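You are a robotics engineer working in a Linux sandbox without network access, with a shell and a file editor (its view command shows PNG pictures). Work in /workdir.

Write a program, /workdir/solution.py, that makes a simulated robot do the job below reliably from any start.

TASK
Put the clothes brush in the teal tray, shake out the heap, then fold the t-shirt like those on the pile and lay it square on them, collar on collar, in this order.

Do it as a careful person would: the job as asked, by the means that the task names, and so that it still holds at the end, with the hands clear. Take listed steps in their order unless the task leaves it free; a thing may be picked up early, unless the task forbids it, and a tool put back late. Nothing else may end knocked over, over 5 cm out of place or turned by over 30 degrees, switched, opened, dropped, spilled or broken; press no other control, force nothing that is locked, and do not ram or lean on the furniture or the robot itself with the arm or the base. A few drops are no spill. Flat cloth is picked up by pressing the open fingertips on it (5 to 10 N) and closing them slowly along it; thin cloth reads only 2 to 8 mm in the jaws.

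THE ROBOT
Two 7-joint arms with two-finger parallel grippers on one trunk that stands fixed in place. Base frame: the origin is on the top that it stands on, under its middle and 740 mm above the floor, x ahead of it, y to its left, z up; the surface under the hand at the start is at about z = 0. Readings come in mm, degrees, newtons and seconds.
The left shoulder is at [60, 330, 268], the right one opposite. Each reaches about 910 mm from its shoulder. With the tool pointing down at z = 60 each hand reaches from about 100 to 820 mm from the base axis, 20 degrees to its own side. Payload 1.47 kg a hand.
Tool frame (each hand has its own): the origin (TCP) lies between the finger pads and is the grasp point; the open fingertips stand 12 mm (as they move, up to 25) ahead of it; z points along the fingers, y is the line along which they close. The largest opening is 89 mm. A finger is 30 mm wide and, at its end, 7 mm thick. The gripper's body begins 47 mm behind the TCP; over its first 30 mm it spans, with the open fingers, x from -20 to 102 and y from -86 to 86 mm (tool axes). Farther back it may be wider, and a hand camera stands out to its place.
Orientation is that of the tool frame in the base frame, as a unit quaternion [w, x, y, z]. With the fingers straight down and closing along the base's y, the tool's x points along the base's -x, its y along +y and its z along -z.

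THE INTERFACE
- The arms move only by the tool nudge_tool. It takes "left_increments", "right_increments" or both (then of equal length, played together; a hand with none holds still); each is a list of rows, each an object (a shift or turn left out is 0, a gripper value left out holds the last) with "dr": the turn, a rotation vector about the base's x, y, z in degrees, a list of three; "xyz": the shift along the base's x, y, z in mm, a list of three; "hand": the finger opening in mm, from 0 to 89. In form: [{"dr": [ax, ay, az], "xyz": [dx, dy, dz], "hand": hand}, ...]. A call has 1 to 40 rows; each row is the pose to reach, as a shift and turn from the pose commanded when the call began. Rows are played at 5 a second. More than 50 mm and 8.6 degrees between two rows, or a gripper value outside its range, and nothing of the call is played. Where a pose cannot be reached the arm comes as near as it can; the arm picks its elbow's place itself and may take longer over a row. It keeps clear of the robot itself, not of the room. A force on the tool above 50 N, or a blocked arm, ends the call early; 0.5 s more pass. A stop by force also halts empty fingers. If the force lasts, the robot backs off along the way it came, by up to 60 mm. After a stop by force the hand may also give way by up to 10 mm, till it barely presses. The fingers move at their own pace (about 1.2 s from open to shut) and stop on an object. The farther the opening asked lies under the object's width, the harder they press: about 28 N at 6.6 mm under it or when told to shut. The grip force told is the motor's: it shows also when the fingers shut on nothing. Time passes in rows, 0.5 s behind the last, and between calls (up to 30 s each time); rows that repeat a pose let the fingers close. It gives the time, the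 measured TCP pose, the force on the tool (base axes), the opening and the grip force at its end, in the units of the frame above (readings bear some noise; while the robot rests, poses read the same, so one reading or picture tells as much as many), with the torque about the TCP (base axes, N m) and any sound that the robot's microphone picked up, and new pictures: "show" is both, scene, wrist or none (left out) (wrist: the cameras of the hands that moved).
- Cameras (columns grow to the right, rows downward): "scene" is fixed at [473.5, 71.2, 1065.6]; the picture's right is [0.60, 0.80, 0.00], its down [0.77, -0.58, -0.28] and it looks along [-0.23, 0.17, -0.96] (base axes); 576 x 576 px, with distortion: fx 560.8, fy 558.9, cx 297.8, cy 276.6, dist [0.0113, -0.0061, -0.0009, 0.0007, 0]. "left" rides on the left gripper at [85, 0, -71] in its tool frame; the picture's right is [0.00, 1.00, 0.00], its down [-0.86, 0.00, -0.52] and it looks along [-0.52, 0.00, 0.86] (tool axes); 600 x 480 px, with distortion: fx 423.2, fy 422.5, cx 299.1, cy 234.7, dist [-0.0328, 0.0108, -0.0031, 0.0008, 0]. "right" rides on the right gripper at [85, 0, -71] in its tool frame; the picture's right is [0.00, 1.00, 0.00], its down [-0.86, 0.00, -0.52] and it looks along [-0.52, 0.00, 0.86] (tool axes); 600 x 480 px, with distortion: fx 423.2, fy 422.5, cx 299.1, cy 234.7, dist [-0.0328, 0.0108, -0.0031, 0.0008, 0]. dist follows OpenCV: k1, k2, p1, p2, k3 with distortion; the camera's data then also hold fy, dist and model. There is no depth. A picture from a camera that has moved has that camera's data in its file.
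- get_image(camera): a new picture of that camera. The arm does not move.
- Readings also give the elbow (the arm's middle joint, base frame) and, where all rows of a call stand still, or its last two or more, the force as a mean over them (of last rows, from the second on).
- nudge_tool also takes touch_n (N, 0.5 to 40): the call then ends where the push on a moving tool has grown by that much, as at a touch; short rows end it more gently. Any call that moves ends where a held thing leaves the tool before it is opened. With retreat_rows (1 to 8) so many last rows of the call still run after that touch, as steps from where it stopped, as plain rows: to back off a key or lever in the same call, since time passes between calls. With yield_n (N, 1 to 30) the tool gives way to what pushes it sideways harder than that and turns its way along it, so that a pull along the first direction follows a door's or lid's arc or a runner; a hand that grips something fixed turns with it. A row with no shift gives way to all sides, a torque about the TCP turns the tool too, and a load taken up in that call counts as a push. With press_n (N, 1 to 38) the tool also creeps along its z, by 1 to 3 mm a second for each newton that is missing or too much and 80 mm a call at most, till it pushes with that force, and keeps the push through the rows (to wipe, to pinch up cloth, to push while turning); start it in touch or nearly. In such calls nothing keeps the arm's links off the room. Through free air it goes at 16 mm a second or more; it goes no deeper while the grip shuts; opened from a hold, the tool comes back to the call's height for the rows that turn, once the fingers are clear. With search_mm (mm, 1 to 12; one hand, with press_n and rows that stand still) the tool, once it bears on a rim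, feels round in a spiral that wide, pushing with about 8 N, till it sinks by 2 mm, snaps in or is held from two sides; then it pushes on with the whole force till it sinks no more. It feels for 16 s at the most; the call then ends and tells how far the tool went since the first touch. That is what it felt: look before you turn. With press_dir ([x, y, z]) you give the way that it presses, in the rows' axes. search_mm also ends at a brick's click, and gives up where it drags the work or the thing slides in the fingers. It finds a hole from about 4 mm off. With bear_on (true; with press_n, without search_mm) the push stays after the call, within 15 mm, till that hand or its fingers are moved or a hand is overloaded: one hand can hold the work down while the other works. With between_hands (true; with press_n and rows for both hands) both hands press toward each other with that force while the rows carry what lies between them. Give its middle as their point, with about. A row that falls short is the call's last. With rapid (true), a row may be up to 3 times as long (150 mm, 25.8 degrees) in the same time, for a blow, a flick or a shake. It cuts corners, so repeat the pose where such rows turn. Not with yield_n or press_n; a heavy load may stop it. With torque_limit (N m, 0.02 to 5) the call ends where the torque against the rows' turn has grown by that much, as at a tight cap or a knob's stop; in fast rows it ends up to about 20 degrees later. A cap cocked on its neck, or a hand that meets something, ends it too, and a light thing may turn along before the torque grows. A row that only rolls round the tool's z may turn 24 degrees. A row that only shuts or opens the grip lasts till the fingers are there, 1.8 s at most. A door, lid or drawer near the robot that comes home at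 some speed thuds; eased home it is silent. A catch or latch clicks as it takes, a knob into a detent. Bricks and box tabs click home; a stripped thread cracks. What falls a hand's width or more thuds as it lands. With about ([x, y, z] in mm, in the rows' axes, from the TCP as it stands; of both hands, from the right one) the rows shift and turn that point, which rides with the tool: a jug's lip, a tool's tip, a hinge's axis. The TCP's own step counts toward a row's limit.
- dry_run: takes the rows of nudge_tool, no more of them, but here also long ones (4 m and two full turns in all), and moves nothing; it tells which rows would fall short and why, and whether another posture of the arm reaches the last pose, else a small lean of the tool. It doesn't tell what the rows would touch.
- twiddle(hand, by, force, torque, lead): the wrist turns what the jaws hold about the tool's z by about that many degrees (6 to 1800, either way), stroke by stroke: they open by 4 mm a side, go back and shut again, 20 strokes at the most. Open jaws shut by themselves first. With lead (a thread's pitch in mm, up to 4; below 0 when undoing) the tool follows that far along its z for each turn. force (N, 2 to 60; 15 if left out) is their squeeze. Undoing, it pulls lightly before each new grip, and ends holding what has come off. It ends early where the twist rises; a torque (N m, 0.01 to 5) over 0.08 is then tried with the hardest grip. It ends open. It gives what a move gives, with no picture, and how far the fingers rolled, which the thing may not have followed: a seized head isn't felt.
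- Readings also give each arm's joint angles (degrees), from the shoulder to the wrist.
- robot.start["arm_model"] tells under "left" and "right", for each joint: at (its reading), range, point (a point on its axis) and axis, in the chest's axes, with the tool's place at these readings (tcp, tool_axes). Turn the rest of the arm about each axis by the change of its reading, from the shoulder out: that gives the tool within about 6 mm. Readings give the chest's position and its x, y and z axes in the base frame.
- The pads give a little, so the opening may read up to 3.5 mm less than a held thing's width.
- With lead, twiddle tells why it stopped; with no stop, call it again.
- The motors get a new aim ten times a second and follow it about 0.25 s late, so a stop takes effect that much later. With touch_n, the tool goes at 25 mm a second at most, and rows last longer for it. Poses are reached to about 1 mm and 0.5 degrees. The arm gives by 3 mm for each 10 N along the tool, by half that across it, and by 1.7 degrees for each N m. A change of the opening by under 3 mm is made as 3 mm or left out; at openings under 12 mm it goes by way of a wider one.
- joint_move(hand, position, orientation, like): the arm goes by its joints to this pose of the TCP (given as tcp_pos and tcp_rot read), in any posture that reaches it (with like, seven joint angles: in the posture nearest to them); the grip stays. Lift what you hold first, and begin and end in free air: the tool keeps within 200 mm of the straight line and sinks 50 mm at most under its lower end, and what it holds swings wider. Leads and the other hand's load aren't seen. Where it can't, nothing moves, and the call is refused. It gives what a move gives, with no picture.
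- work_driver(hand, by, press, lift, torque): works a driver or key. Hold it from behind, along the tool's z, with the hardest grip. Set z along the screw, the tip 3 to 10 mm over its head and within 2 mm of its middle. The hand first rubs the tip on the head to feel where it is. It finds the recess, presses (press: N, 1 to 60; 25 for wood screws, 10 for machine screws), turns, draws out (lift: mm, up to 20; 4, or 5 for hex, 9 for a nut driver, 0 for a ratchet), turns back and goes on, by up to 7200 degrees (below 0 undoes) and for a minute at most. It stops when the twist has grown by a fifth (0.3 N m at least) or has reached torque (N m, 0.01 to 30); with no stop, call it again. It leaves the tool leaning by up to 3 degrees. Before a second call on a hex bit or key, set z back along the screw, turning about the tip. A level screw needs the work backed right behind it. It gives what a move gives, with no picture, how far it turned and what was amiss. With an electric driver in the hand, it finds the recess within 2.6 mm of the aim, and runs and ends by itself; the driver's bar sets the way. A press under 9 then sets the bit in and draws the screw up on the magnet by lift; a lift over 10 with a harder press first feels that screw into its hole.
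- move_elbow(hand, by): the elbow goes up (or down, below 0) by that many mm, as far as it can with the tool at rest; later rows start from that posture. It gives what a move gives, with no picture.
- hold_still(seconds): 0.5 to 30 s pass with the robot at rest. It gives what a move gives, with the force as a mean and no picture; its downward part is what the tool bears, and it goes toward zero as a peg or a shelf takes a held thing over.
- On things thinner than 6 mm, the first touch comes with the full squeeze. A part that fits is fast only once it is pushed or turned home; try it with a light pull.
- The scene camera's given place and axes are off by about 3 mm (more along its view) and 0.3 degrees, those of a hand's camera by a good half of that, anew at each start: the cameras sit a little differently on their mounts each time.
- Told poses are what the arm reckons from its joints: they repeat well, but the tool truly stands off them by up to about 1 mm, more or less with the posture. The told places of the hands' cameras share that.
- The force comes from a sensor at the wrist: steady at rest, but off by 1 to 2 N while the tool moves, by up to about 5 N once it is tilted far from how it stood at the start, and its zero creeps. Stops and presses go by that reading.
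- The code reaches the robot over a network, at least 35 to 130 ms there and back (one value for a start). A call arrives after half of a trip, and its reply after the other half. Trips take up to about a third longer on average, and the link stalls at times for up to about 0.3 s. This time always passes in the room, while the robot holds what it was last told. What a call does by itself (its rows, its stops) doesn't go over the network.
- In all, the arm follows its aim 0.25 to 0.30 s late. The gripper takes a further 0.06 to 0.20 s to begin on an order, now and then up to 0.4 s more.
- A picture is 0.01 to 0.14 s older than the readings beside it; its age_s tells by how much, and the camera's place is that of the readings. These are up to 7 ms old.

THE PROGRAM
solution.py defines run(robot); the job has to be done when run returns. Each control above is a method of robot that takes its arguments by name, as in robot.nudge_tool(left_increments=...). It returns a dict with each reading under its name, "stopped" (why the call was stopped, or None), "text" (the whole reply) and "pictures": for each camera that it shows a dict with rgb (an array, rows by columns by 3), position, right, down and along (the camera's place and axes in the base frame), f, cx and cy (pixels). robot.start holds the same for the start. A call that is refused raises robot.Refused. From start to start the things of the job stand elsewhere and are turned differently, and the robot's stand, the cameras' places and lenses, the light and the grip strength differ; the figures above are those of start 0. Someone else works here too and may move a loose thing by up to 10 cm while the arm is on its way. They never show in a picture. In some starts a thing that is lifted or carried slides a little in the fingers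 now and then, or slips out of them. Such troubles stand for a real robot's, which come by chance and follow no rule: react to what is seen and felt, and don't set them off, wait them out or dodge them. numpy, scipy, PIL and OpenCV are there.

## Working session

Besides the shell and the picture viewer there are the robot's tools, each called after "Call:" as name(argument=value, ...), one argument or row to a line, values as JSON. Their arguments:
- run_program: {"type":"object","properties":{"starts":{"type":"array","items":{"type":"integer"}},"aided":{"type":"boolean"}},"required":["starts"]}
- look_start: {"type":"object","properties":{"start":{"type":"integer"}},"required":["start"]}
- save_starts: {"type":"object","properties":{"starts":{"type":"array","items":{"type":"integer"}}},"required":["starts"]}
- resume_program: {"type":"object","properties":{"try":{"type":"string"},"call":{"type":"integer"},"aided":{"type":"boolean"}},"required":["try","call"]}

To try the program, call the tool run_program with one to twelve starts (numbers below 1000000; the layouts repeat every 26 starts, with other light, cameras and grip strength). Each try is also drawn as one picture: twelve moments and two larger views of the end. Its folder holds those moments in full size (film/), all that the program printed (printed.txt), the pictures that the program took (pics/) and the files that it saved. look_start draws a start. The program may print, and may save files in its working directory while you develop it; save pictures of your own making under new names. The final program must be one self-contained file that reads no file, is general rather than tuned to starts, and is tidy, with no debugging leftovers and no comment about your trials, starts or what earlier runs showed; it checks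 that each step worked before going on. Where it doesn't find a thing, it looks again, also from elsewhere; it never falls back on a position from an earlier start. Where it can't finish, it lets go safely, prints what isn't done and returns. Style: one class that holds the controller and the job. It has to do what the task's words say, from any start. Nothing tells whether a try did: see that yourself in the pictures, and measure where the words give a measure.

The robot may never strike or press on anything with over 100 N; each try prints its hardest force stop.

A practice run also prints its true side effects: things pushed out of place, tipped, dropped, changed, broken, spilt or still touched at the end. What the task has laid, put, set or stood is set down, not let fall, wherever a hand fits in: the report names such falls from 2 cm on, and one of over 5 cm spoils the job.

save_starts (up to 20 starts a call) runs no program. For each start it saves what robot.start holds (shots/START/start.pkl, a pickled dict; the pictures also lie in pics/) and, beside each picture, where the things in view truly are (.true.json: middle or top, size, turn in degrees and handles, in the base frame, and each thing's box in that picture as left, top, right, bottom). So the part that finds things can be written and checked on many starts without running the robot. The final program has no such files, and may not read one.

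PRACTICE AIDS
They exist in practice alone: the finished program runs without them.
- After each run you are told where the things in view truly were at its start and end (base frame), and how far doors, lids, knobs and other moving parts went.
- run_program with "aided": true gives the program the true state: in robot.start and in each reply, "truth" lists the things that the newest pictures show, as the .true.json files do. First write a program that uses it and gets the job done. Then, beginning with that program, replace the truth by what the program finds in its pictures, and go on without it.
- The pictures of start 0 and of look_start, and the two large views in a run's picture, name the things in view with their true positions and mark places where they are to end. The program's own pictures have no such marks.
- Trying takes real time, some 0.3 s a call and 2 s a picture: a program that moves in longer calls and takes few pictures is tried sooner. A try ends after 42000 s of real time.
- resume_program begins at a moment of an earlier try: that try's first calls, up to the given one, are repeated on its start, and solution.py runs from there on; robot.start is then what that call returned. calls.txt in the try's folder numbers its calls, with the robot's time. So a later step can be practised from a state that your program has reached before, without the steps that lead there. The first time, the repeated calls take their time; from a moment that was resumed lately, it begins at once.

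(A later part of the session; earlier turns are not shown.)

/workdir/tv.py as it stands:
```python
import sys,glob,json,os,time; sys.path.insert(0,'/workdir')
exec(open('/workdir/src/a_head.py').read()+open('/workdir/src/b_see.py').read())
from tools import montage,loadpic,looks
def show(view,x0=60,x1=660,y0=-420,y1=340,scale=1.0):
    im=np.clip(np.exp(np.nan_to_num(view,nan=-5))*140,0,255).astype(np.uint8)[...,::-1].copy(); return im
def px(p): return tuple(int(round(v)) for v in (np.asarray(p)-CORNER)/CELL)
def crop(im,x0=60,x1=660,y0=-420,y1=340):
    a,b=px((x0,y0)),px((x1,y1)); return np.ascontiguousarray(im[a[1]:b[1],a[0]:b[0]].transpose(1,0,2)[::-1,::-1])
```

```bash
cd /workdir && for s in 11 5 9 4 13 6 10; do echo "=== $s"; grep -v -E ' (pressed|stretch) ' runs/008_start$s/log.txt | cut -c1-200; done; ls runs/008_start2; cat sv.py
```

```text
=== 11
#0 0/0 variant side across False 45 sleeves True edge True | l [384,471,301] o88.8 Fz0.0 r [390,38,303] o88.8 Fz0.0
#15 30/97 state v01 edge None None | l [370,260,490] o88.8 Fz0.0 r [370,-300,490] o88.8 Fz0.0
#17 38/537 pinched | l [370,261,490] o88.8 Fz0.0 r [420,75,110] o6.0 Fz-0.6
#18 45/908 tail v02 | l [371,211,395] o88.8 Fz0.4 r [391,-319,191] o4.8 Fz-0.4
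#20 54/1363 pinched | l [365,-133,110] o6.9 Fz0.0 r [391,-319,191] o4.8 Fz-0.3
#21 61/1655 tail v03 | l [391,280,190] o6.0 Fz-0.3 r [370,-251,396] o88.8 Fz0.2
#23 70/1990 pinched | l [391,280,190] o6.0 Fz-0.4 r [440,41,110] o4.8 Fz-0.5
#34 92/2857 state v04 edge 371 0.006 | l [370,261,490] o88.8 Fz0.0 r [371,-299,490] o88.8 Fz0.0
#36 106/3299 pinched | l [400,155,491] o3.6 Fz-0.2 r [400,-196,490] o4.8 Fz-0.2
#43 122/3655 state v05 edge 342 -0.016 | l [370,260,490] o88.8 Fz0.0 r [370,-300,491] o88.5 Fz0.0
#45 136/4066 pinched | l [400,141,490] o3.6 Fz-0.3 r [400,-181,489] o4.5 Fz-0.4
#49 150/4423 state v06 hem 342 0.054 | l [371,260,490] o88.8 Fz0.0 r [370,-300,489] o88.8 Fz0.0
#49 150/4423 open? ([180,5] [1,-0.04]) [359,357,349,320,336,353,360,354,356,356,356] 448.37718648904837 | l [371,260,490] o88.8 Fz0.0 r [370,-300,489] o88.8 Fz0.0
#51 161/4879 pinched | l [416,186,50] o3.9 Fz-0.4 r [569,-190,51] o3.9 Fz0.2
#52 162/4913 sleeves 1 5 0.3 | l [438,200,50] o3.9 Fz0.2 r [556,-207,50] o3.9 Fz-0.1
#53 163/4954 sleeves 2 5 0.7 | l [461,213,50] o3.9 Fz0.1 r [545,-224,50] o3.9 Fz0.4
#54 164/5008 sleeves 3 5 1.0 | l [484,227,51] o3.9 Fz-0.2 r [533,-241,50] o3.9 Fz0.0
#55 165/5047 sleeves 4 5 2.1 | l [507,239,50] o3.9 Fz-0.5 r [520,-257,50] o4.5 Fz-0.4
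#57 171/5139 sleeves out v07 ([270,84] [0.93,-0.36]) | l [369,259,490] o88.8 Fz0.0 r [370,-300,491] o88.8 Fz0.0
#59 182/5444 pinched | l [541,163,50] o4.8 Fz-0.1 r [535,-239,50] o3.6 Fz-0.4
#60 183/5480 sleeves 1 6 1.2 | l [565,171,50] o4.8 Fz-0.3 r [528,-246,50] o3.6 Fz-0.2
#61 184/5509 sleeves 2 6 2.2 | l [589,177,50] o4.8 Fz0.0 r [521,-253,50] o3.6 Fz-0.1
#63 189/5607 sleeves out v08 ([327,113] [0.9,-0.45]) | l [370,260,490] o88.8 Fz0.0 r [370,-300,490] o88.8 Fz0.0
#65 198/5892 pinched | l [396,146,10] o3.6 Fz1.2 r [570,-7,10] o3.3 Fz0.1
#67 203/5982 side v09 ([327,113] [0.9,-0.45]) | l [370,260,490] o88.8 Fz0.0 r [370,-300,490] o88.8 Fz0.0
#69 217/6279 pinched | l [656,-50,10] o4.8 Fz0.2 r [361,96,11] o4.8 Fz0.9
#71 223/6359 side v10 ([327,113] [0.9,-0.45]) | l [370,259,490] o88.8 Fz0.0 r [370,-301,491] o88.8 Fz0.0
#74 232/6532 pinched | l [439,95,15] o3.6 Fz1.1 r [370,-300,490] o88.8 Fz-0.1
#76 236/6593 tucked v11 ([327,113] [0.9,-0.45]) | l [370,260,490] o88.8 Fz0.0 r [370,-300,490] o88.8 Fz0.0
#79 245/6771 pinched | l [575,76,21] o2.4 Fz0.7 r [515,-55,20] o3.9 Fz-0.1
#84 255/6890 trouble the t-shirt is nowhere to be seen | l [300,260,490] o88.8 Fz0.0 r [300,-300,490] o88.8 Fz0.0
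=== 5
#0 0/0 variant edge across True 36 sleeves True edge False | l [311,456,353] o88.8 Fz0.0 r [462,23,313] o88.8 Fz0.0
#9 18/56 trouble the brush is not in the fingers | l [533,251,13] o60.0 Fz0.1 r [370,-300,490] o88.8 Fz-0.1
#22 43/139 state v01 edge None None | l [370,260,491] o88.4 Fz0.0 r [370,-300,490] o88.8 Fz0.0
#24 50/427 pinched | l [370,260,490] o88.4 Fz0.0 r [350,90,109] o4.4 Fz-0.2
#25 57/721 tail v02 | l [370,211,395] o88.4 Fz-0.1 r [391,-319,190] o4.4 Fz-0.3
#27 69/1318 pinched | l [333,-79,110] o3.6 Fz-0.3 r [391,-319,190] o4.4 Fz-0.1
#28 76/1572 tail v03 | l [391,279,190] o3.6 Fz-0.1 r [370,-251,395] o88.8 Fz0.2
#30 88/1984 pinched | l [391,279,190] o3.6 Fz-0.2 r [348,-104,110] o4.0 Fz0.1
#39 107/2524 state v04 hem 241 0.109 | l [371,260,490] o88.8 Fz0.0 r [370,-299,490] o88.8 Fz0.0
#39 107/2524 hem known False face up False 1 | l [371,260,490] o88.8 Fz0.0 r [370,-299,490] o88.8 Fz0.0
#41 120/2912 pinched | l [287,60,490] o3.6 Fz-0.3 r [512,60,489] o3.6 Fz-0.1
#46 130/3214 state v05 hem 282 0.097 | l [370,260,491] o88.8 Fz0.0 r [370,-300,490] o88.8 Fz0.0
#46 130/3214 hem known True face up False 2 | l [370,260,491] o88.8 Fz0.0 r [370,-300,490] o88.8 Fz0.0
#48 142/3559 pinched | l [401,108,490] o4.4 Fz-0.5 r [400,-149,490] o2.8 Fz-0.1
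#52 156/3945 state v06 hem 286 0.111 | l [370,261,489] o88.4 Fz0.0 r [370,-300,490] o88.4 Fz0.0
#52 156/3945 open? ([131,-23] [1,0.1]) [274,267,257,252,244,237,227,268,282,304,288] 470.33544112376023 | l [370,261,489] o88.4 Fz0.0 r [370,-300,490] o88.4 Fz0.0
#52 156/3945 hem known True face up False 1 | l [370,261,489] o88.4 Fz0.0 r [370,-300,490] o88.4 Fz0.0
#54 165/4188 pinched | l [400,109,490] o4.0 Fz-0.3 r [401,-149,490] o3.2 Fz-0.1
#59 179/4593 state v07 hem 296 0.039 | l [370,260,490] o88.4 Fz0.0 r [370,-300,490] o88.8 Fz0.0
#59 179/4593 open? ([128,-9] [1,0.05]) [295,280,285,281,281,276,264,258,292,302,276] 460.37191345892336 | l [370,260,490] o88.4 Fz0.0 r [370,-300,490] o88.8 Fz0.0
#61 192/5095 pinched | l [453,154,50] o4.4 Fz-0.3 r [426,-135,50] o7.2 Fz-0.3
#62 193/5131 sleeves 1 5 0.3 | l [453,177,50] o4.4 Fz0.0 r [437,-159,50] o7.2 Fz-0.2
#63 194/5168 sleeves 2 5 2.6 | l [452,201,50] o4.4 Fz-0.1 r [449,-181,50] o7.2 Fz-0.3
#65 199/5261 sleeves out v08 ([128,-9] [1,0.05]) | l [370,260,490] o88.8 Fz0.0 r [370,-300,490] o88.8 Fz0.0
#67 207/5470 pinched | l [444,190,50] o6.4 Fz0.0 r [445,-181,50] o7.2 Fz0.3
#68 208/5513 sleeves 1 3 4.2 | l [446,216,50] o6.4 Fz0.0 r [457,-204,51] o7.2 Fz-0.1
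#70 214/5601 sleeves out v09 ([173,-54] [1,0.09]) | l [370,260,490] o88.8 Fz0.0 r [370,-300,490] o88.8 Fz0.0
#72 221/5848 pinched | l [194,21,11] o6.0 Fz0.6 r [474,-41,11] o4.4 Fz4.6
#74 226/5952 side v10 ([173,-54] [1,0.09]) | l [370,260,490] o88.8 Fz0.0 r [370,-300,490] o88.8 Fz0.0
#76 232/6128 pinched | l [470,-100,14] o7.2 Fz6.5 r [221,-123,10] o3.6 Fz1.3
#78 236/6234 side v11 ([173,-54] [1,0.09]) | l [370,260,490] o88.8 Fz0.0 r [370,-300,490] o88.8 Fz0.0
#80 244/6416 pinched | l [482,49,21] o4.4 Fz2.6 r [495,-102,21] o2.4 Fz0.9
#83 251/6496 packet v12 ([173,-54] [1,0.09]) | l [370,259,489] o88.8 Fz0.0 r [369,-300,490] o88.8 Fz0.0
#86 258/6669 pinched | l [357,43,202] o2.0 Fz-0.4 r [372,-128,202] o2.0 Fz0.2
#86 258/6669 lifted | l [357,43,202] o2.0 Fz-0.4 r [372,-128,202] o2.0 Fz0.2
#89 262/6759 above | l [529,521,229] o2.0 Fz-0.5 r [529,351,229] o2.0 Fz-0.4
#92 265/6862 down | l [369,521,69] o2.0 Fz0.5 r [370,351,68] o2.0 Fz-0.1
#97 272/6950 final v13 ([401,436] [1,0]) | l [400,545,450] o88.8 Fz0.0 r [370,-100,350] o88.4 Fz0.0
=== 9
#0 0/0 variant tilt across True 45 sleeves True edge True | l [201,705,333] o88.8 Fz0.0 r [391,28,301] o88.8 Fz0.0
#15 30/97 state v01 edge None None | l [370,259,490] o88.8 Fz0.0 r [370,-300,490] o88.8 Fz0.0
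#17 37/348 pinched | l [370,260,490] o88.8 Fz-0.1 r [529,-8,109] o5.1 Fz-0.1
#18 44/609 tail v02 | l [371,212,395] o88.8 Fz-0.1 r [391,-320,190] o4.3 Fz-0.5
#20 55/1080 pinched | l [358,41,110] o3.5 Fz-0.2 r [391,-320,190] o4.3 Fz-0.5
#21 62/1318 tail v03 | l [391,280,191] o3.2 Fz-0.3 r [370,-251,394] o88.3 Fz-0.1
#23 71/1627 pinched | l [391,280,191] o3.2 Fz-0.5 r [460,-93,110] o3.5 Fz0.0
#33 91/2205 state v04 edge 360 0.013 | l [371,261,490] o88.8 Fz0.0 r [370,-300,490] o88.3 Fz0.0
#36 106/2618 pinched | l [400,148,490] o4.1 Fz0.0 r [400,-187,489] o4.1 Fz-0.2
#41 121/3026 state v05 edge 326 -0.008 | l [370,260,491] o88.8 Fz0.0 r [370,-300,490] o88.8 Fz0.0
#43 135/3414 pinched | l [399,134,489] o3.2 Fz-0.3 r [400,-175,491] o4.9 Fz-0.3
#48 150/3783 state v06 hem 354 0.047 | l [370,260,490] o88.8 Fz0.0 r [370,-300,491] o88.8 Fz0.0
#48 150/3783 open? ([184,17] [1,-0.09]) [378,379,372,344,354,370,379,351,353,353,353] 447.9075524639434 | l [370,260,490] o88.8 Fz0.0 r [370,-300,491] o88.8 Fz0.0
#50 162/4126 pinched | l [429,179,50] o2.7 Fz-0.8 r [557,-207,50] o3.5 Fz-0.4
#51 162/4157 sleeves 1 5 0.7 | l [453,193,50] o2.7 Fz-0.6 r [545,-222,49] o3.5 Fz0.0
#52 163/4191 sleeves 2 5 1.9 | l [476,207,50] o2.7 Fz-0.4 r [533,-235,49] o3.5 Fz-0.2
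#54 169/4309 sleeves out v07 ([184,17] [1,-0.09]) | l [370,260,489] o88.8 Fz0.0 r [370,-301,490] o88.8 Fz0.0
#56 181/4721 pinched | l [462,212,51] o6.5 Fz-0.2 r [549,-203,49] o3.5 Fz-0.4
#57 182/4765 sleeves 1 4 1.5 | l [484,222,50] o6.5 Fz0.0 r [536,-222,50] o3.5 Fz-0.5
#58 183/4804 sleeves 2 4 3.6 | l [504,230,50] o6.5 Fz-0.4 r [523,-239,50] o3.5 Fz-0.1
#60 189/4900 sleeves out v08 ([184,17] [1,-0.09]) | l [370,260,491] o88.8 Fz0.0 r [370,-300,489] o88.8 Fz0.0
Traceback (most recent call last):
  File "solution.py", line 917, in run
    try: variant(j,n); j.run()
                       ~~~~~^^
  File "solution.py", line 872, in run
    self.stack(self.fold(*self.spread_out()))
               ~~~~~~~~~^^^^^^^^^^^^^^^^^^^^
  File "solution.py", line 898, in fold
    def fold(s,*a): s.film=True; return super().fold(*a)
                                        ~~~~~~~~~~~~^^^^
  File "solution.py", line 812, in fold
    self.fold_side(mask, frame, hand)
    ~~~~~~~~~~~~~~^^^^^^^^^^^^^^^^^^^
  File "solution.py", line 772, in fold_side
    points = {hand: grip_point(mask, self.outermost(mask, frame, side, 5, 40), 26),
                                     ~~~~~~~~~~~~~~^^^^^^^^^^^^^^^^^^^^^^^^^^
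  File "solution.py", line 731, in outermost
    return from_frame(frame, *cloth[(side * cloth[:, 1]).argmax()])
                                    ~~~~~~~~~~~~~~~~~~~~~~~~~~~^^
ValueError: attempt to get argmax of an empty sequence
=== 4
#0 0/0 variant side across False 45 sleeves True edge False | l [397,512,278] o88.9 Fz0.0 r [463,15,318] o88.9 Fz0.0
#15 31/103 state v01 edge None None | l [370,259,490] o88.4 Fz0.0 r [370,-300,490] o88.9 Fz0.0
#17 38/372 pinched | l [370,259,490] o88.4 Fz-0.1 r [529,-50,110] o4.8 Fz-0.1
#18 44/674 tail v02 | l [371,212,395] o88.4 Fz-0.1 r [390,-319,190] o4.4 Fz-0.1
#20 53/1184 pinched | l [394,-64,111] o7.9 Fz-0.2 r [390,-319,190] o4.4 Fz0.0
#21 61/1553 tail v03 | l [391,280,191] o6.4 Fz-0.4 r [370,-250,395] o88.9 Fz0.4
#23 70/1929 pinched | l [391,280,191] o6.4 Fz-0.4 r [315,55,110] o6.4 Fz-0.1
#31 90/2839 state v04 edge 284 0.01 | l [371,260,490] o88.9 Fz0.0 r [370,-300,490] o88.9 Fz0.0
#33 100/3150 pinched | l [400,115,491] o3.5 Fz-0.4 r [400,-155,490] o4.8 Fz-0.4
#39 114/3563 state v05 hem 333 0.119 | l [370,260,490] o88.9 Fz0.0 r [370,-299,490] o88.9 Fz0.0
#39 114/3563 open? ([191,-9] [1,-0.07]) [351,357,359,355,368,377,387,392,395,321,196] 447.5728894983135 | l [370,260,490] o88.9 Fz0.0 r [370,-299,490] o88.9 Fz0.0
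#39 114/3563 hem known True face up False 1 | l [370,260,490] o88.9 Fz0.0 r [370,-299,490] o88.9 Fz0.0
#41 129/4085 pinched | l [400,134,490] o4.0 Fz-0.4 r [400,-174,490] o6.4 Fz-0.1
#45 142/4485 state v06 hem 342 0.101 | l [370,259,490] o88.9 Fz0.0 r [370,-301,490] o88.9 Fz0.0
#45 142/4485 hem known True face up False 2 | l [370,259,490] o88.9 Fz0.0 r [370,-301,490] o88.9 Fz0.0
#47 151/4702 pinched | l [400,139,490] o3.5 Fz-0.5 r [401,-178,490] o3.3 Fz-0.1
#51 164/5011 state v07 hem 341 0.051 | l [370,260,490] o88.9 Fz0.0 r [370,-300,490] o88.4 Fz0.0
#51 164/5011 open? ([134,-2] [1,0.02]) [350,352,354,354,356,356,356,360,446,446,440] 475.0052477998982 | l [370,260,490] o88.9 Fz0.0 r [370,-300,490] o88.4 Fz0.0
#53 176/5369 pinched | l [421,211,50] o4.0 Fz0.1 r [487,-224,50] o4.4 Fz0.2
#54 177/5404 sleeves 1 3 0.9 | l [438,231,50] o4.0 Fz0.0 r [484,-236,50] o4.4 Fz0.2
#55 178/5439 sleeves 2 3 2.7 | l [453,250,50] o4.0 Fz0.3 r [482,-247,50] o4.4 Fz-0.3
#57 184/5535 sleeves out v08 ([189,21] [1,0.02]) | l [370,260,490] o88.9 Fz0.0 r [370,-300,490] o88.9 Fz0.0
#60 193/5807 pinched | l [464,238,50] o5.3 Fz0.1 r [483,-241,50] o3.5 Fz-0.4
#61 194/5850 sleeves 1 3 0.7 | l [484,256,50] o5.3 Fz0.2 r [500,-239,50] o4.0 Fz-0.1
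#62 195/5887 sleeves 2 3 2.4 | l [504,274,50] o5.3 Fz0.1 r [518,-237,49] o3.5 Fz0.0
#64 201/5964 sleeves out v09 ([232,46] [1,-0.06]) | l [370,260,490] o88.9 Fz0.0 r [370,-299,490] o88.4 Fz0.0
#66 214/6264 pinched | l [274,91,11] o4.0 Fz1.4 r [526,59,13] o5.3 Fz4.5
#68 219/6341 side v10 ([232,46] [1,-0.06]) | l [370,260,490] o88.9 Fz0.0 r [371,-301,490] o88.9 Fz0.0
#70 233/6606 pinched | l [530,48,14] o3.5 Fz6.7 r [265,9,10] o5.3 Fz1.4
#72 238/6708 side v11 ([232,46] [1,-0.06]) | l [370,260,490] o88.9 Fz0.0 r [370,-300,490] o88.9 Fz0.0
#75 246/6857 pinched | l [475,110,20] o0.0 Fz0.6 r [468,-33,20] o0.0 Fz0.3
#78 254/6929 packet v12 ([232,46] [1,-0.06]) | l [370,261,490] o88.9 Fz0.0 r [370,-300,489] o88.4 Fz0.0
#81 264/7056 pinched | l [263,147,405] o0.0 Fz0.2 r [252,-39,404] o0.0 Fz0.9
#81 264/7056 trouble the cloth is not in the fingers | l [263,147,405] o0.0 Fz0.2 r [252,-39,404] o0.0 Fz0.9
=== 13
#0 0/0 variant edge across False 36 sleeves False edge True | l [358,395,349] o88.8 Fz0.0 r [386,66,311] o88.8 Fz0.0
#15 30/97 state v01 edge None None | l [369,260,490] o88.8 Fz0.0 r [370,-300,490] o88.8 Fz0.0
#17 38/550 pinched | l [369,261,490] o88.8 Fz0.0 r [496,68,111] o3.6 Fz-0.6
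#18 44/875 tail v02 | l [371,211,396] o88.8 Fz0.0 r [391,-319,191] o3.3 Fz-0.6
#20 57/1465 pinched | l [452,-167,110] o4.3 Fz-0.1 r [391,-319,191] o3.3 Fz-0.6
#21 65/1740 tail v03 | l [391,279,192] o4.3 Fz-0.2 r [370,-251,396] o88.8 Fz-0.1
#23 77/2125 pinched | l [391,279,191] o4.3 Fz-0.4 r [351,-104,112] o2.6 Fz-0.8
#33 97/2710 state v04 edge 327 0.002 | l [371,260,490] o88.8 Fz0.0 r [371,-299,491] o88.8 Fz0.0
#35 112/3082 pinched | l [400,137,491] o3.6 Fz0.0 r [399,-177,489] o3.3 Fz-0.8
#40 125/3425 state v05 hem 317 0.053 | l [370,260,491] o88.8 Fz0.0 r [370,-300,490] o88.4 Fz0.0
#40 125/3425 hem known True face up False 2 | l [370,260,491] o88.8 Fz0.0 r [370,-300,490] o88.4 Fz0.0
#42 134/3636 pinched | l [400,128,489] o3.3 Fz-0.4 r [400,-168,490] o3.6 Fz-0.7
#47 148/4006 state v06 hem 336 0.058 | l [370,260,490] o88.8 Fz0.0 r [370,-300,489] o88.4 Fz0.0
#47 148/4006 open? ([128,8] [1,-0.04]) [341,343,345,349,349,349,349,363,406,438,474] 475.0534761775588 | l [370,260,490] o88.8 Fz0.0 r [370,-300,489] o88.4 Fz0.0
#49 158/4301 pinched | l [169,61,10] o4.3 Fz2.5 r [480,-10,12] o4.0 Fz2.5
#51 163/4398 side v07 ([128,8] [1,-0.04]) | l [370,260,490] o88.8 Fz0.0 r [370,-300,491] o88.8 Fz0.0
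#53 173/4674 pinched | l [496,-18,11] o3.6 Fz1.7 r [146,-31,10] o4.0 Fz1.3
#55 178/4785 side v08 ([128,8] [1,-0.04]) | l [370,259,490] o88.4 Fz0.0 r [370,-300,490] o88.8 Fz0.0
#58 189/5002 pinched | l [533,69,20] o0.0 Fz0.0 r [551,-75,21] o0.0 Fz0.0
#61 196/5061 packet v09 ([128,8] [1,-0.04]) | l [370,259,491] o88.8 Fz0.0 r [369,-300,490] o88.8 Fz0.0
#65 206/5391 pinched | l [147,79,342] o5.9 Fz-0.3 r [140,-71,342] o5.6 Fz-0.4
#65 206/5391 lifted | l [147,79,342] o5.9 Fz-0.3 r [140,-71,342] o5.6 Fz-0.4
#68 211/5600 above | l [614,557,336] o5.0 Fz0.2 r [626,406,335] o4.3 Fz1.6
#71 215/5842 down | l [349,531,68] o5.0 Fz0.9 r [360,379,68] o4.3 Fz0.2
#76 222/5972 final v10 ([375,458] [1,0.1]) | l [400,545,450] o88.8 Fz0.0 r [368,-103,350] o88.8 Fz0.3
=== 6
#0 0/0 variant tilt across True 45 sleeves False edge True | l [401,508,316] o88.8 Fz0.0 r [387,60,299] o88.8 Fz0.0
#15 30/99 state v01 edge None None | l [369,260,490] o88.8 Fz0.0 r [370,-300,490] o88.8 Fz0.0
#17 38/587 pinched | l [369,260,490] o88.8 Fz-0.3 r [472,63,110] o8.1 Fz-0.5
#18 45/913 tail v02 | l [370,209,395] o88.8 Fz0.1 r [390,-319,191] o7.2 Fz-0.6
#20 56/1416 pinched | l [412,-112,111] o4.4 Fz0.0 r [390,-319,191] o7.2 Fz-0.6
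#21 64/1782 tail v03 | l [391,279,191] o4.0 Fz-0.3 r [370,-250,395] o88.8 Fz-0.2
#23 73/2103 pinched | l [391,279,191] o4.0 Fz-0.3 r [481,-104,109] o4.4 Fz-0.4
#32 93/2693 state v04 edge 384 0.016 | l [371,260,491] o88.8 Fz0.0 r [371,-299,490] o88.4 Fz0.0
#34 107/3089 pinched | l [399,160,490] o3.6 Fz-0.4 r [400,-201,489] o4.4 Fz-0.2
#39 121/3468 state v05 hem 326 0.065 | l [369,260,490] o88.8 Fz0.0 r [369,-300,490] o88.4 Fz0.0
#39 121/3468 hem known True face up False 2 | l [369,260,490] o88.8 Fz0.0 r [369,-300,490] o88.4 Fz0.0
#41 133/3864 pinched | l [400,130,490] o3.2 Fz-0.7 r [400,-170,490] o4.8 Fz-0.5
#46 148/4233 state v06 hem 340 0.016 | l [370,260,490] o88.8 Fz0.0 r [370,-300,490] o88.8 Fz0.0
#46 148/4233 open? ([131,9] [1,0.01]) [344,342,340,340,342,342,340,340,374,394,418] 480.96962666835435 | l [370,260,490] o88.8 Fz0.0 r [370,-300,490] o88.8 Fz0.0
#48 156/4458 pinched | l [146,61,10] o3.6 Fz1.0 r [500,39,11] o4.4 Fz2.3
#50 160/4539 side v07 ([131,9] [1,0.01]) | l [370,260,489] o88.8 Fz0.0 r [369,-300,490] o88.4 Fz0.0
#52 167/4734 pinched | l [517,-20,12] o4.4 Fz2.5 r [171,-51,10] o3.6 Fz0.8
#54 172/4823 side v08 ([131,9] [1,0.01]) | l [370,260,490] o88.4 Fz0.0 r [370,-300,490] o88.4 Fz0.0
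#56 182/5144 pinched | l [609,87,20] o5.2 Fz0.9 r [603,-57,21] o5.2 Fz0.7
#59 189/5274 packet v09 ([131,9] [1,0.01]) | l [370,260,491] o88.8 Fz0.0 r [370,-300,490] o88.4 Fz0.0
#64 199/5627 pinched | l [416,89,272] o4.4 Fz-0.3 r [418,-62,273] o4.4 Fz-0.2
#64 199/5627 lifted | l [416,89,272] o4.4 Fz-0.3 r [418,-62,273] o4.4 Fz-0.2
#67 203/5840 above | l [509,539,283] o4.4 Fz-0.1 r [527,390,282] o4.0 Fz-0.4
#70 206/6013 down | l [297,512,68] o4.8 Fz1.0 r [316,363,68] o4.0 Fz0.9
#75 213/6122 final v10 ([382,447] [0.99,0.12]) | l [400,546,449] o88.8 Fz0.0 r [370,-101,350] o88.8 Fz0.1
=== 10
#0 0/0 variant side across True 36 sleeves True edge False | l [382,433,291] o88.9 Fz0.0 r [388,46,254] o88.9 Fz0.0
#16 32/102 state v01 edge None None | l [440,260,490] o88.4 Fz0.0 r [440,-300,490] o88.9 Fz0.0
#17 35/763 trouble a move was refused: the controller broke the call off; the robot may have moved | l [440,260,490] o88.4 Fz-0.1 r [499,15,7] o36.7 Fz13.2
#18 45/834 trouble a move ended early: out of reach | l [440,260,490] o88.4 Fz-0.1 r [498,12,255] o4.8 Fz-0.8
log.txt
pics
printed.txt
solution.py
text.txt
v01.pkl
v02.pkl
v03.pkl
v04.pkl
v05.pkl
v06.pkl
"""python3 sv.py OUT cols scale filter dirs... : montage of the saved views"""
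from tv import *
import pickle,re
out,cols,scale,flt=sys.argv[1],int(sys.argv[2]),float(sys.argv[3]),sys.argv[4]; ims=[];lab=[]
for d in sys.argv[5:]:
    for f in sorted(glob.glob(d+'/v*.pkl')):
        v=pickle.load(open(f,'rb'))
        if not re.search(flt,v['what']): continue
        im=show(v['view'].astype(np.float32))
        for p in v['pts']: cv2.circle(im,px(p),5,(255,255,0),1)
        fr=[r for r in v['rest'] if isinstance(r,tuple)]
        if fr:
            if v['what']=='final': P=[from_frame(fr[0],a*122,b*107) for a,b in ((1,1),(1,-1),(-1,-1),(-1,1))]
            else: P=[from_frame(fr[0],a,b*107) for a,b in ((465,1),(465,-1),(0,-1),(0,1))]
            for a,b in zip(P,P[1:]+P[:1]):
                for k in np.linspace(0,1,25): 
                    q=px(a+(b-a)*k)
                    if 0<=q[0]<im.shape[1]: im[q[1],q[0]]=(255,255,255)
        im=crop(im,y0=60,y1=818) if v['what']=='final' else crop(im,y0=-400,y1=330)
        ims.append(cv2.resize(im,None,fx=scale,fy=scale,interpolation=cv2.INTER_AREA if scale<1 else cv2.INTER_CUBIC)); lab.append('%s %s %s'%(d.split('start')[-1],f[-6:-4],v['what'][:6]))
montage(ims,cols,out,labels=lab); print(len(ims))
```

```bash
cd /workdir && cat runs/008_start2/log.txt | grep -v -E ' (pressed|stretch) ' | cut -c1-200; tail -30 runs/008_start2/text.txt | cut -c1-300; cat runs/008_start2/printed.txt; echo; grep -A25 '# 17 \|# 18 ' runs/008_start10/text.txt | cut -c1-400 | head -80; tail -5 runs/008_start10/calls.txt | cut -c1-600
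```

```text
#0 0/0 variant tilt across False 36 sleeves True edge False | l [355,533,337] o88.9 Fz0.0 r [385,75,321] o88.9 Fz0.0
#18 36/112 state v01 edge None None | l [370,260,490] o88.9 Fz0.0 r [370,-300,490] o88.9 Fz0.0
#20 47/793 pinched | l [370,260,490] o88.9 Fz0.0 r [495,66,110] o2.4 Fz-0.7
#21 54/1038 tail v02 | l [371,211,396] o88.9 Fz-0.2 r [390,-320,190] o2.4 Fz-0.1
#23 67/1453 pinched | l [451,76,110] o4.9 Fz-0.3 r [390,-320,190] o2.4 Fz-0.3
#24 74/1716 tail v03 | l [390,279,191] o3.8 Fz-0.2 r [370,-251,395] o88.9 Fz-0.1
#26 83/2038 pinched | l [390,280,191] o3.8 Fz-0.2 r [486,-82,111] o3.8 Fz0.0
#35 103/2626 state v04 hem 291 0.052 | l [371,260,490] o88.9 Fz0.0 r [370,-299,490] o88.9 Fz0.0
#35 103/2626 hem known False face up True 1 | l [371,260,490] o88.9 Fz0.0 r [370,-299,490] o88.9 Fz0.0
#37 116/3011 pinched | l [534,-99,490] o2.8 Fz-0.2 r [265,-100,490] o4.5 Fz-0.3
#42 126/3304 state v05 hem 320 0.018 | l [369,260,490] o88.9 Fz0.0 r [369,-300,490] o88.9 Fz0.0
#42 126/3304 hem known True face up False 2 | l [369,260,490] o88.9 Fz0.0 r [369,-300,490] o88.9 Fz0.0
#44 140/3718 pinched | l [400,129,490] o3.8 Fz-0.8 r [401,-168,490] o4.5 Fz-0.3
#49 155/4118 state v06 hem 305 0.077 | l [371,260,490] o88.9 Fz0.0 r [371,-301,490] o88.9 Fz0.0
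#49 155/4118 hem known True face up False 1 | l [371,260,490] o88.9 Fz0.0 r [371,-301,490] o88.9 Fz0.0
right_opening: 88.9
right_gripper_force: 0.1
right_joint angles: [-37.0, -24.3, 26.2, 88.1, 11.5, 113.4, 82.1]
right_elbow: [12.0, -265.1, 554.3]
left joints allow a turn about the tool's z of: [350.0, -70.0]
right joints allow a turn about the tool's z of: [150.0, -280.0]
chest position: [-0.2, -0.1, 268.1]
chest axes: [[1.0, 0.0, 0.0], [0.0, 1.0, 0.0], [0.0, 0.0, 1.0]]
# 50 nudge_tool 
 t: 158.9
left_tcp_pos: [582.3, 94.2, 26.5]
left_tcp_rot: [0.0, 0.834, 0.551, 0.0]
left_force: [-0.1, 0.1, 3.5]
left_torque: [0.01, 0.05, 0.02]
left_opening: 35.7
left_gripper_force: 0.7
left_joint angles: [27.0, 35.1, -2.9, 103.2, 2.6, 41.7, 89.5]
left_elbow: [250.1, 237.0, 477.0]
right_tcp_pos: [474.5, -157.4, 27.8]
right_tcp_rot: [0.0, 0.834, 0.552, 0.0]
right_force: [-1.2, -0.5, 6.2]
right_torque: [0.08, 0.14, 0.02]
right_opening: 36.0
right_gripper_force: 0.9
right_joint angles: [-4.5, 19.0, 26.1, 132.9, -16.2, 31.0, -32.6]
right_elbow: [201.0, -318.0, 530.0]
left joints allow a turn about the tool's z of: [300.0, -120.0]
right joints allow a turn about the tool's z of: [260.0, -170.0]
chest position: [-0.2, -0.1, 268.1]
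chest axes: [[1.0, 0.0, 0.0002], [0.0, 1.0, 0.0], [-0.0002, 0.0, 1.0]]

# 17 nudge_tool 
 t: 35.4
left_tcp_pos: [440.3, 260.1, 514.4]
left_tcp_rot: [-0.001, 0.707, 0.708, -0.001]
left_force: [0.2, -0.1, -0.1]
left_torque: [0.02, 0.03, 0.0]
left_opening: 88.4
left_gripper_force: 0.1
left_joint angles: [-15.2, -6.8, 22.3, 74.9, 2.8, 111.5, 98.1]
left_elbow: [77.9, 313.9, 565.1]
right_tcp_pos: [498.7, 14.8, 31.6]
right_tcp_rot: [-0.002, 0.792, 0.61, 0.002]
right_force: [-2.3, 0.0, 12.7]
right_torque: [-0.21, 0.46, -0.04]
right_opening: 36.7
right_gripper_force: 2.3
right_joint angles: [20.0, 33.8, 19.8, 107.2, -16.2, 41.5, -26.3]
right_elbow: [246.1, -243.9, 483.9]
right joints allow a turn about the tool's z of: [250.0, -170.0]
chest position: [0.0, 0.1, 268.1]
chest axes: [[1.0, 0.0, 0.0002], [0.0, 1.0, 0.0], [-0.0002, 0.0, 1.0]]
# 18 nudge_tool 
 t: 44.6
left_tcp_pos: [440.4, 260.0, 514.3]
left_tcp_rot: [-0.001, 0.707, 0.708, -0.001]
left_force: [0.2, 0.0, -0.1]
left_torque: [0.01, 0.04, 0.0]
left_opening: 88.4
left_gripper_force: 0.1
left_joint angles: [-15.2, -6.8, 22.3, 74.9, 2.8, 111.5, 98.1]
left_elbow: [77.9, 313.9, 565.1]
right_tcp_pos: [498.0, 11.6, 279.8]
right_tcp_rot: [0.002, 0.793, 0.609, 0.003]
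right_force: [0.1, 0.1, -1.3]
right_torque: [0.0, 0.01, -0.03]
right_opening: 4.8
right_gripper_force: 21.1
right_joint angles: [17.2, 16.3, 24.6, 89.5, -7.2, 75.3, -32.3]
right_elbow: [176.0, -270.9, 535.9]
left joints allow a turn about the tool's z of: [270.0, -80.0]
right joints allow a turn about the tool's z of: [210.0, -150.0]
chest position: [0.0, 0.1, 268.1]
chest axes: [[1.0, 0.0, 0.0], [0.0, 1.0, 0.0], [0.0, 0.0, 1.0]]
# 19 nudge_tool 
 t: 45.4
left_tcp_pos: [440.4, 260.0, 514.3]
left_tcp_rot: [-0.001, 0.707, 0.708, -0.001]
17 35.4 s nudge_tool
18 44.6 s nudge_tool
19 45.4 s nudge_tool
20 47.0 s nudge_tool
21 51.6 s nudge_tool
```

```bash
cd /workdir && python3 sv.py tmp/m1.png 5 1.0 'state' runs/008_start{0,3,7,1} && python3 sv.py tmp/m2.png 5 1.0 'state' runs/008_start{11,5,9,4} && python3 sv.py tmp/m3.png 5 1.0 'state' runs/008_start{13,6,2,10}
```

```text
18
18
13
```

View /workdir/tmp/m1.png

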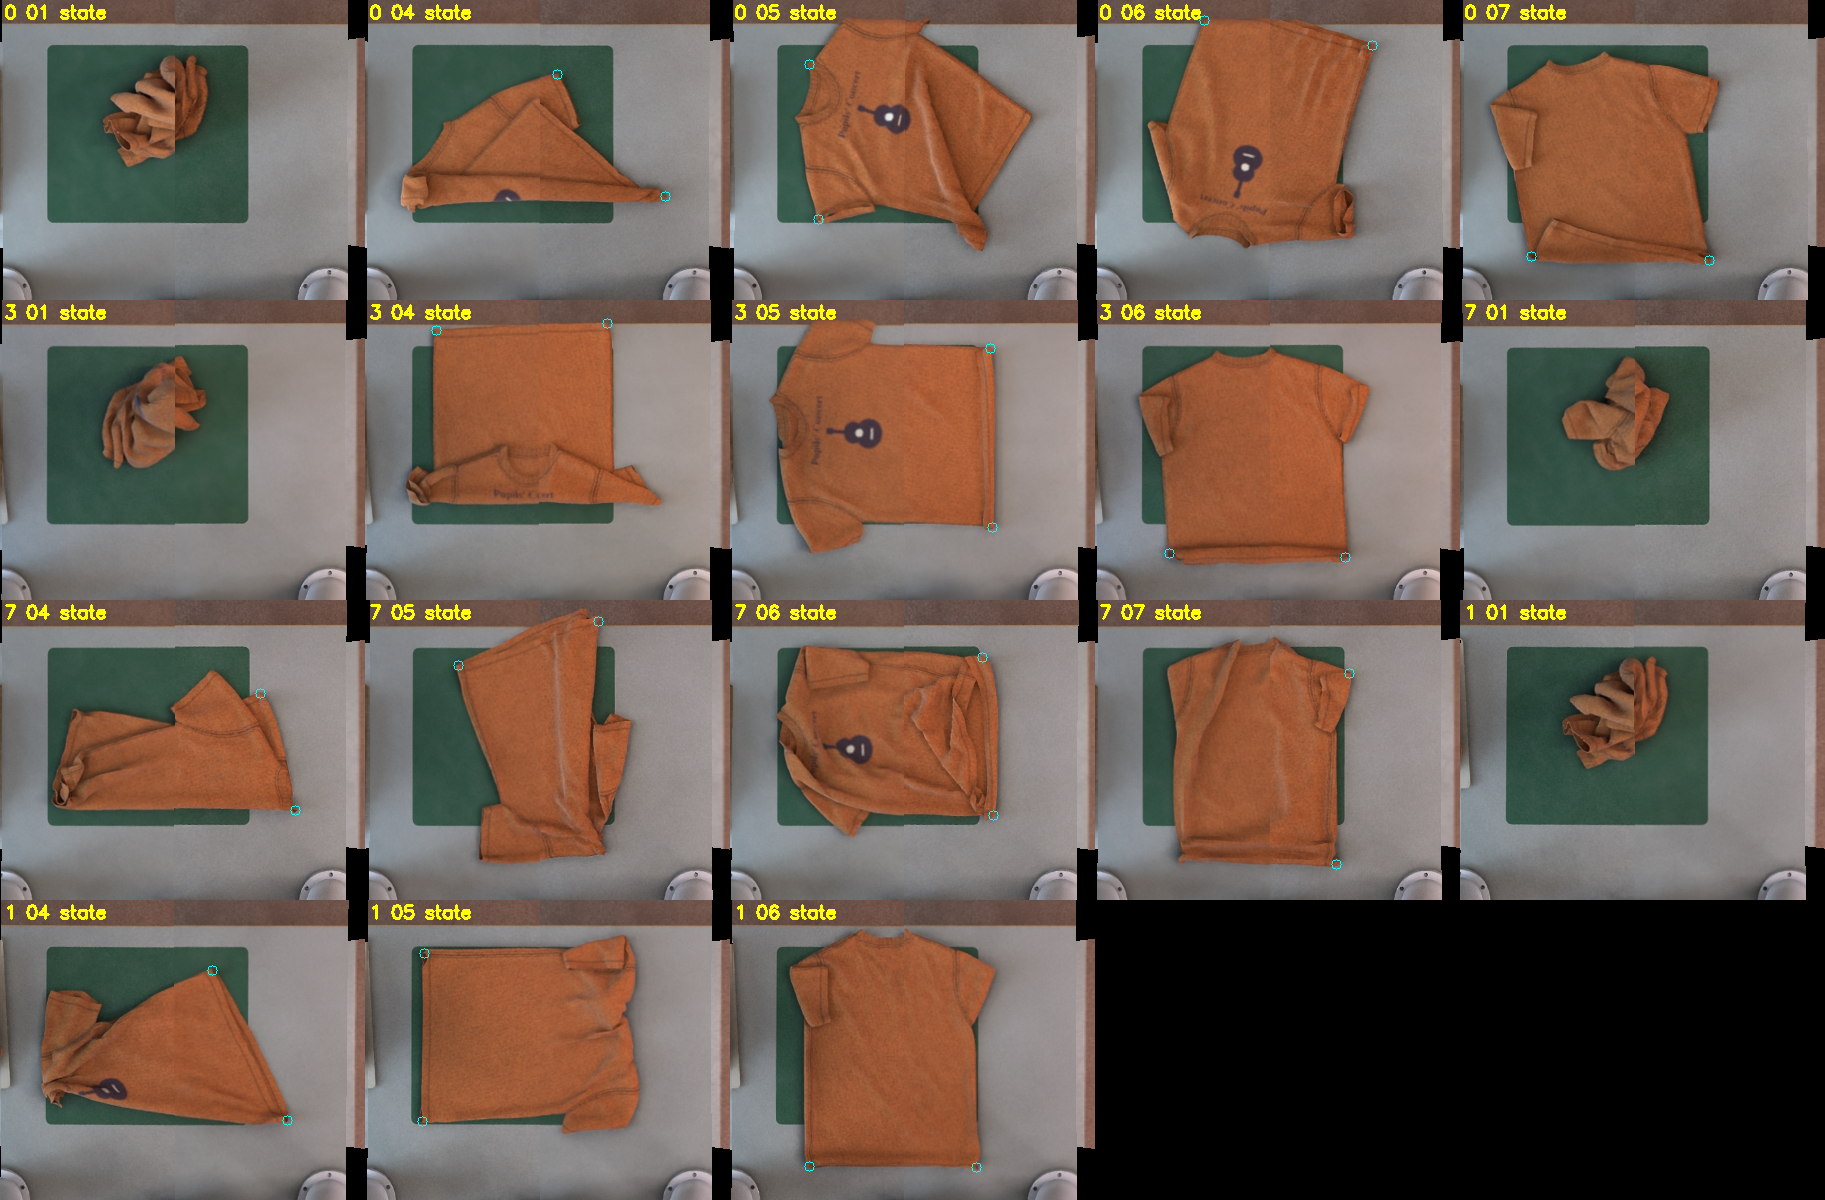

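View /workdir/tmp/m2.png

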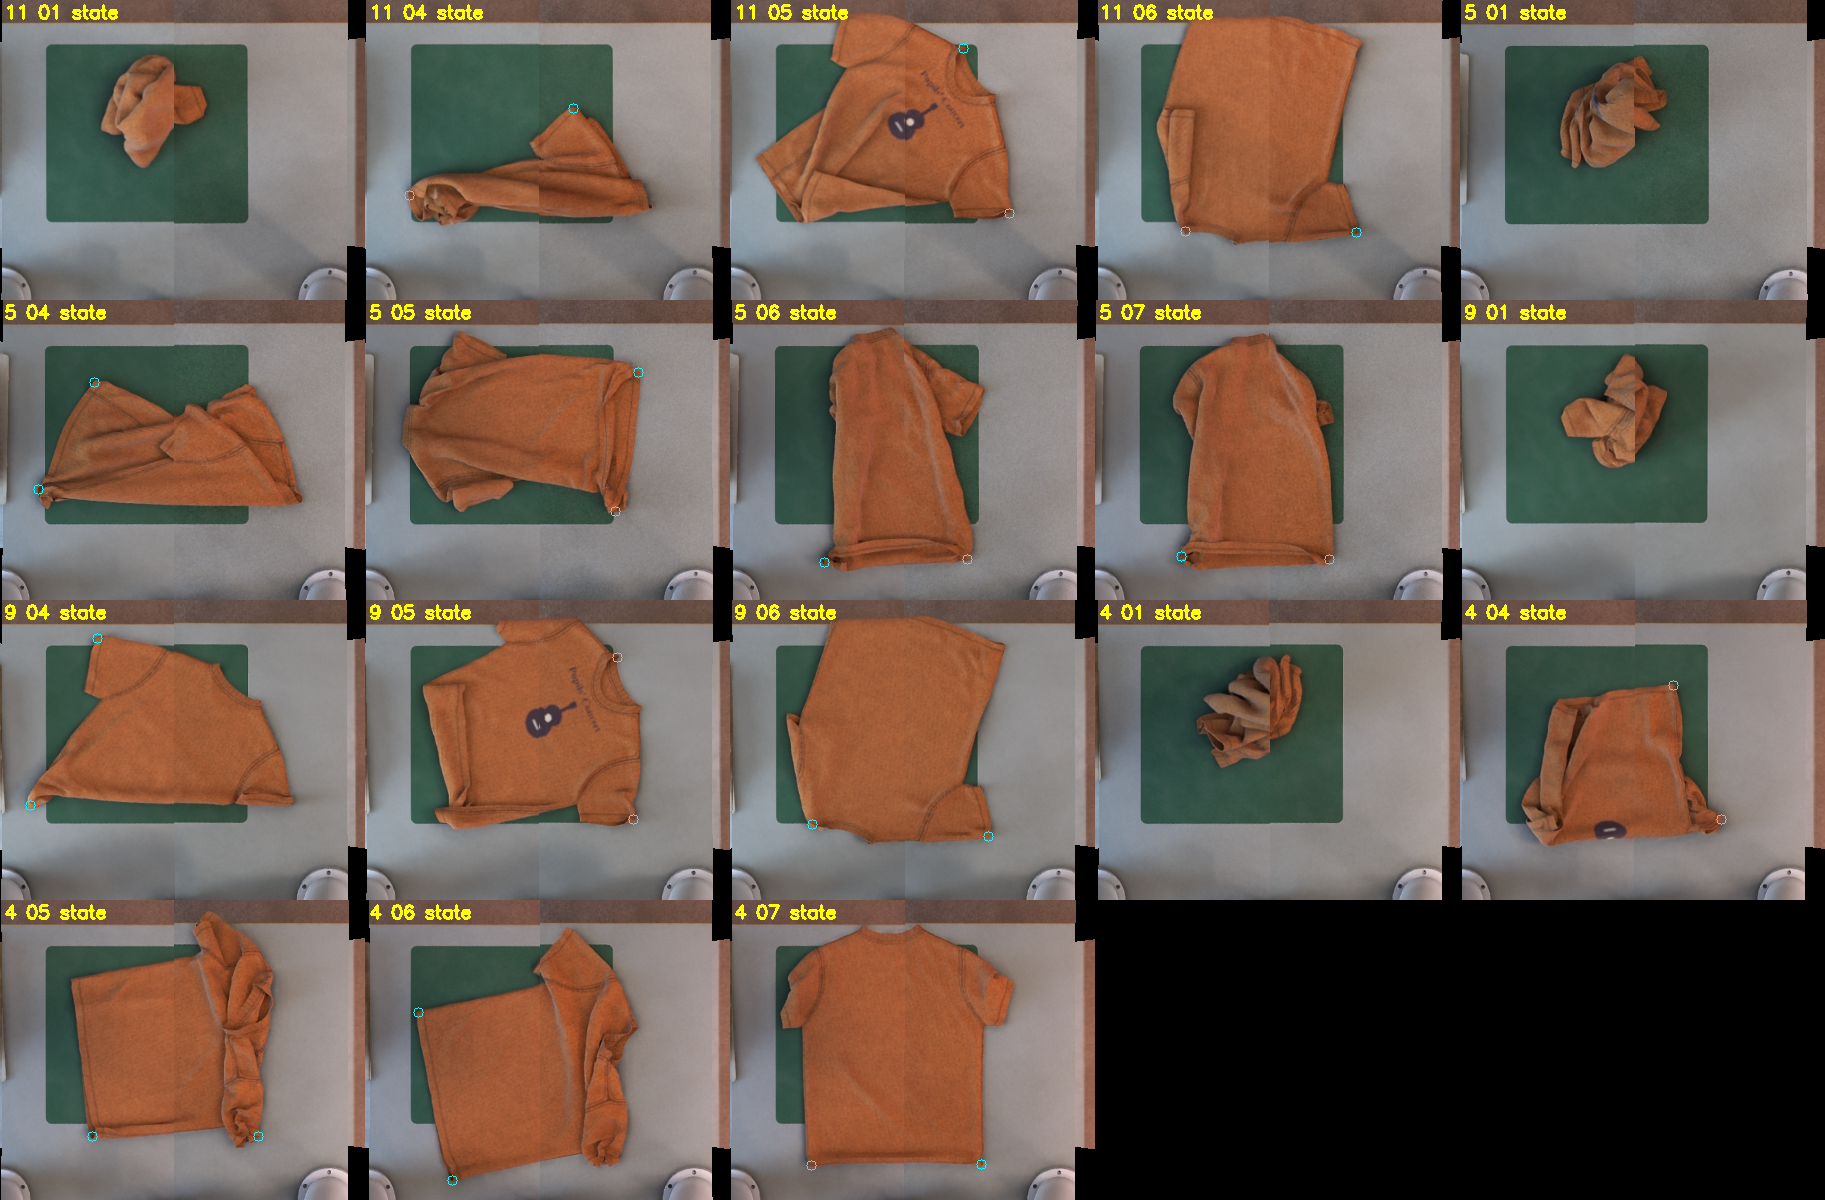

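View /workdir/tmp/m3.png

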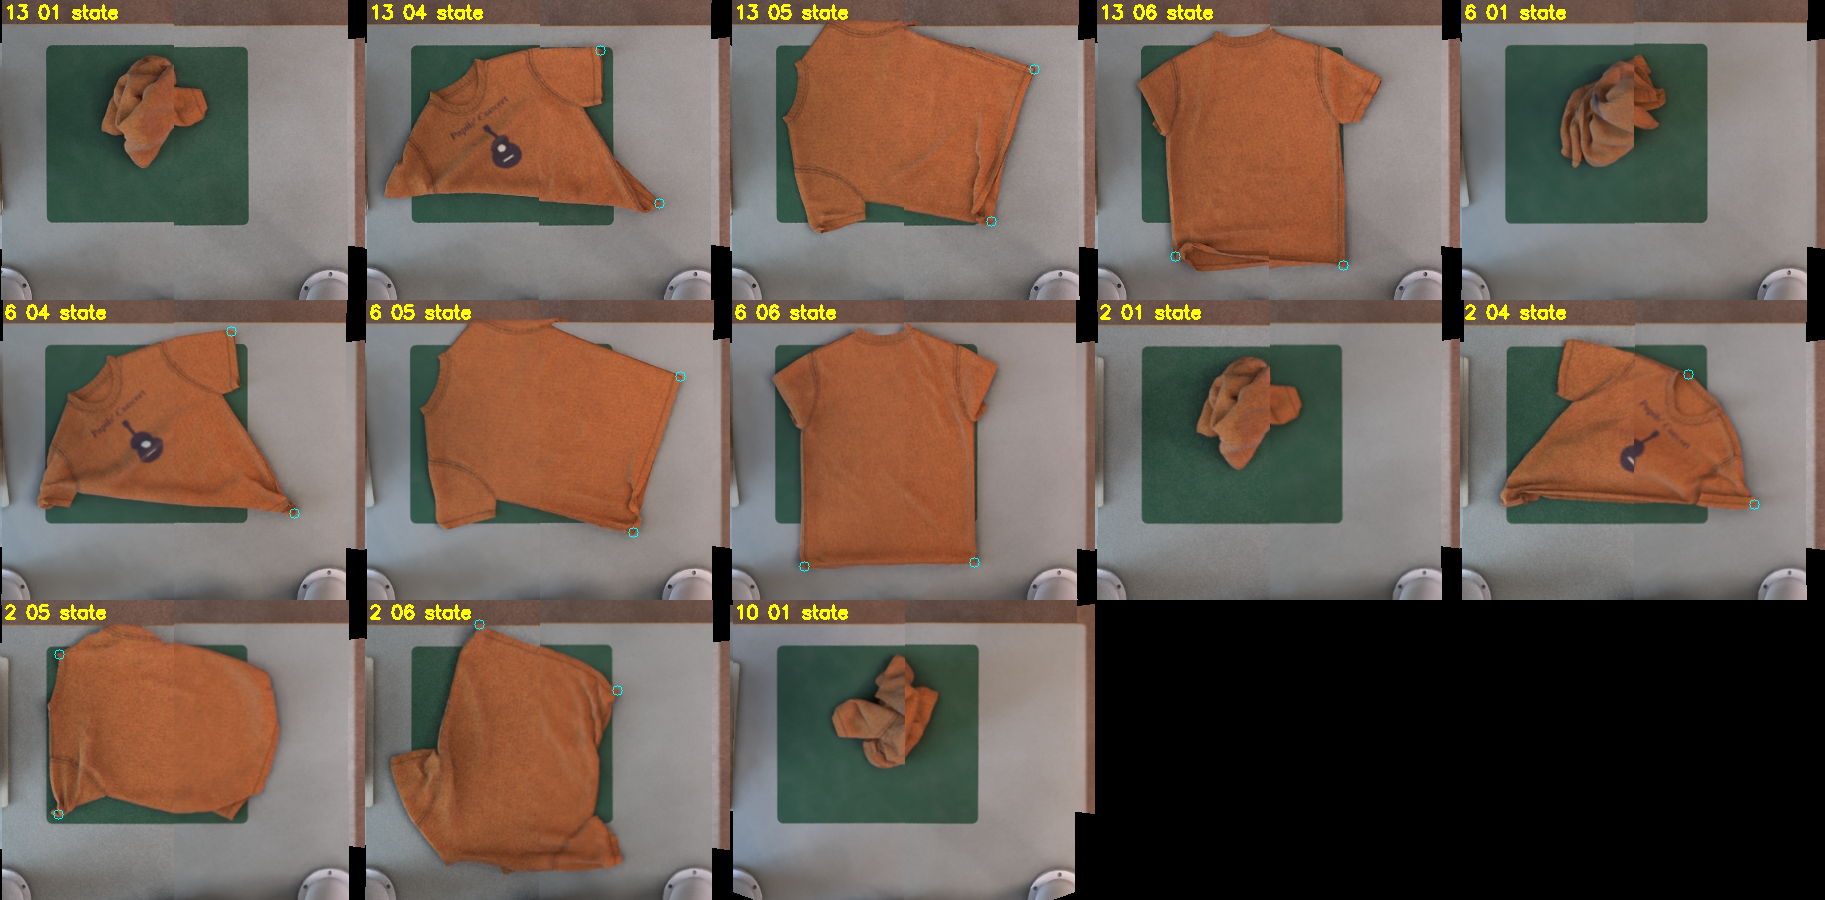

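```bash
cd /workdir && python3 sv.py tmp/m1.png 5 1.0 'sle|side|tuck|pack|final' runs/008_start{1,6,13} && python3 sv.py tmp/m2.png 6 0.9 'sle|side|tuck|pack|final' runs/008_start{0,3,4,5}
```

```text
12
23
```

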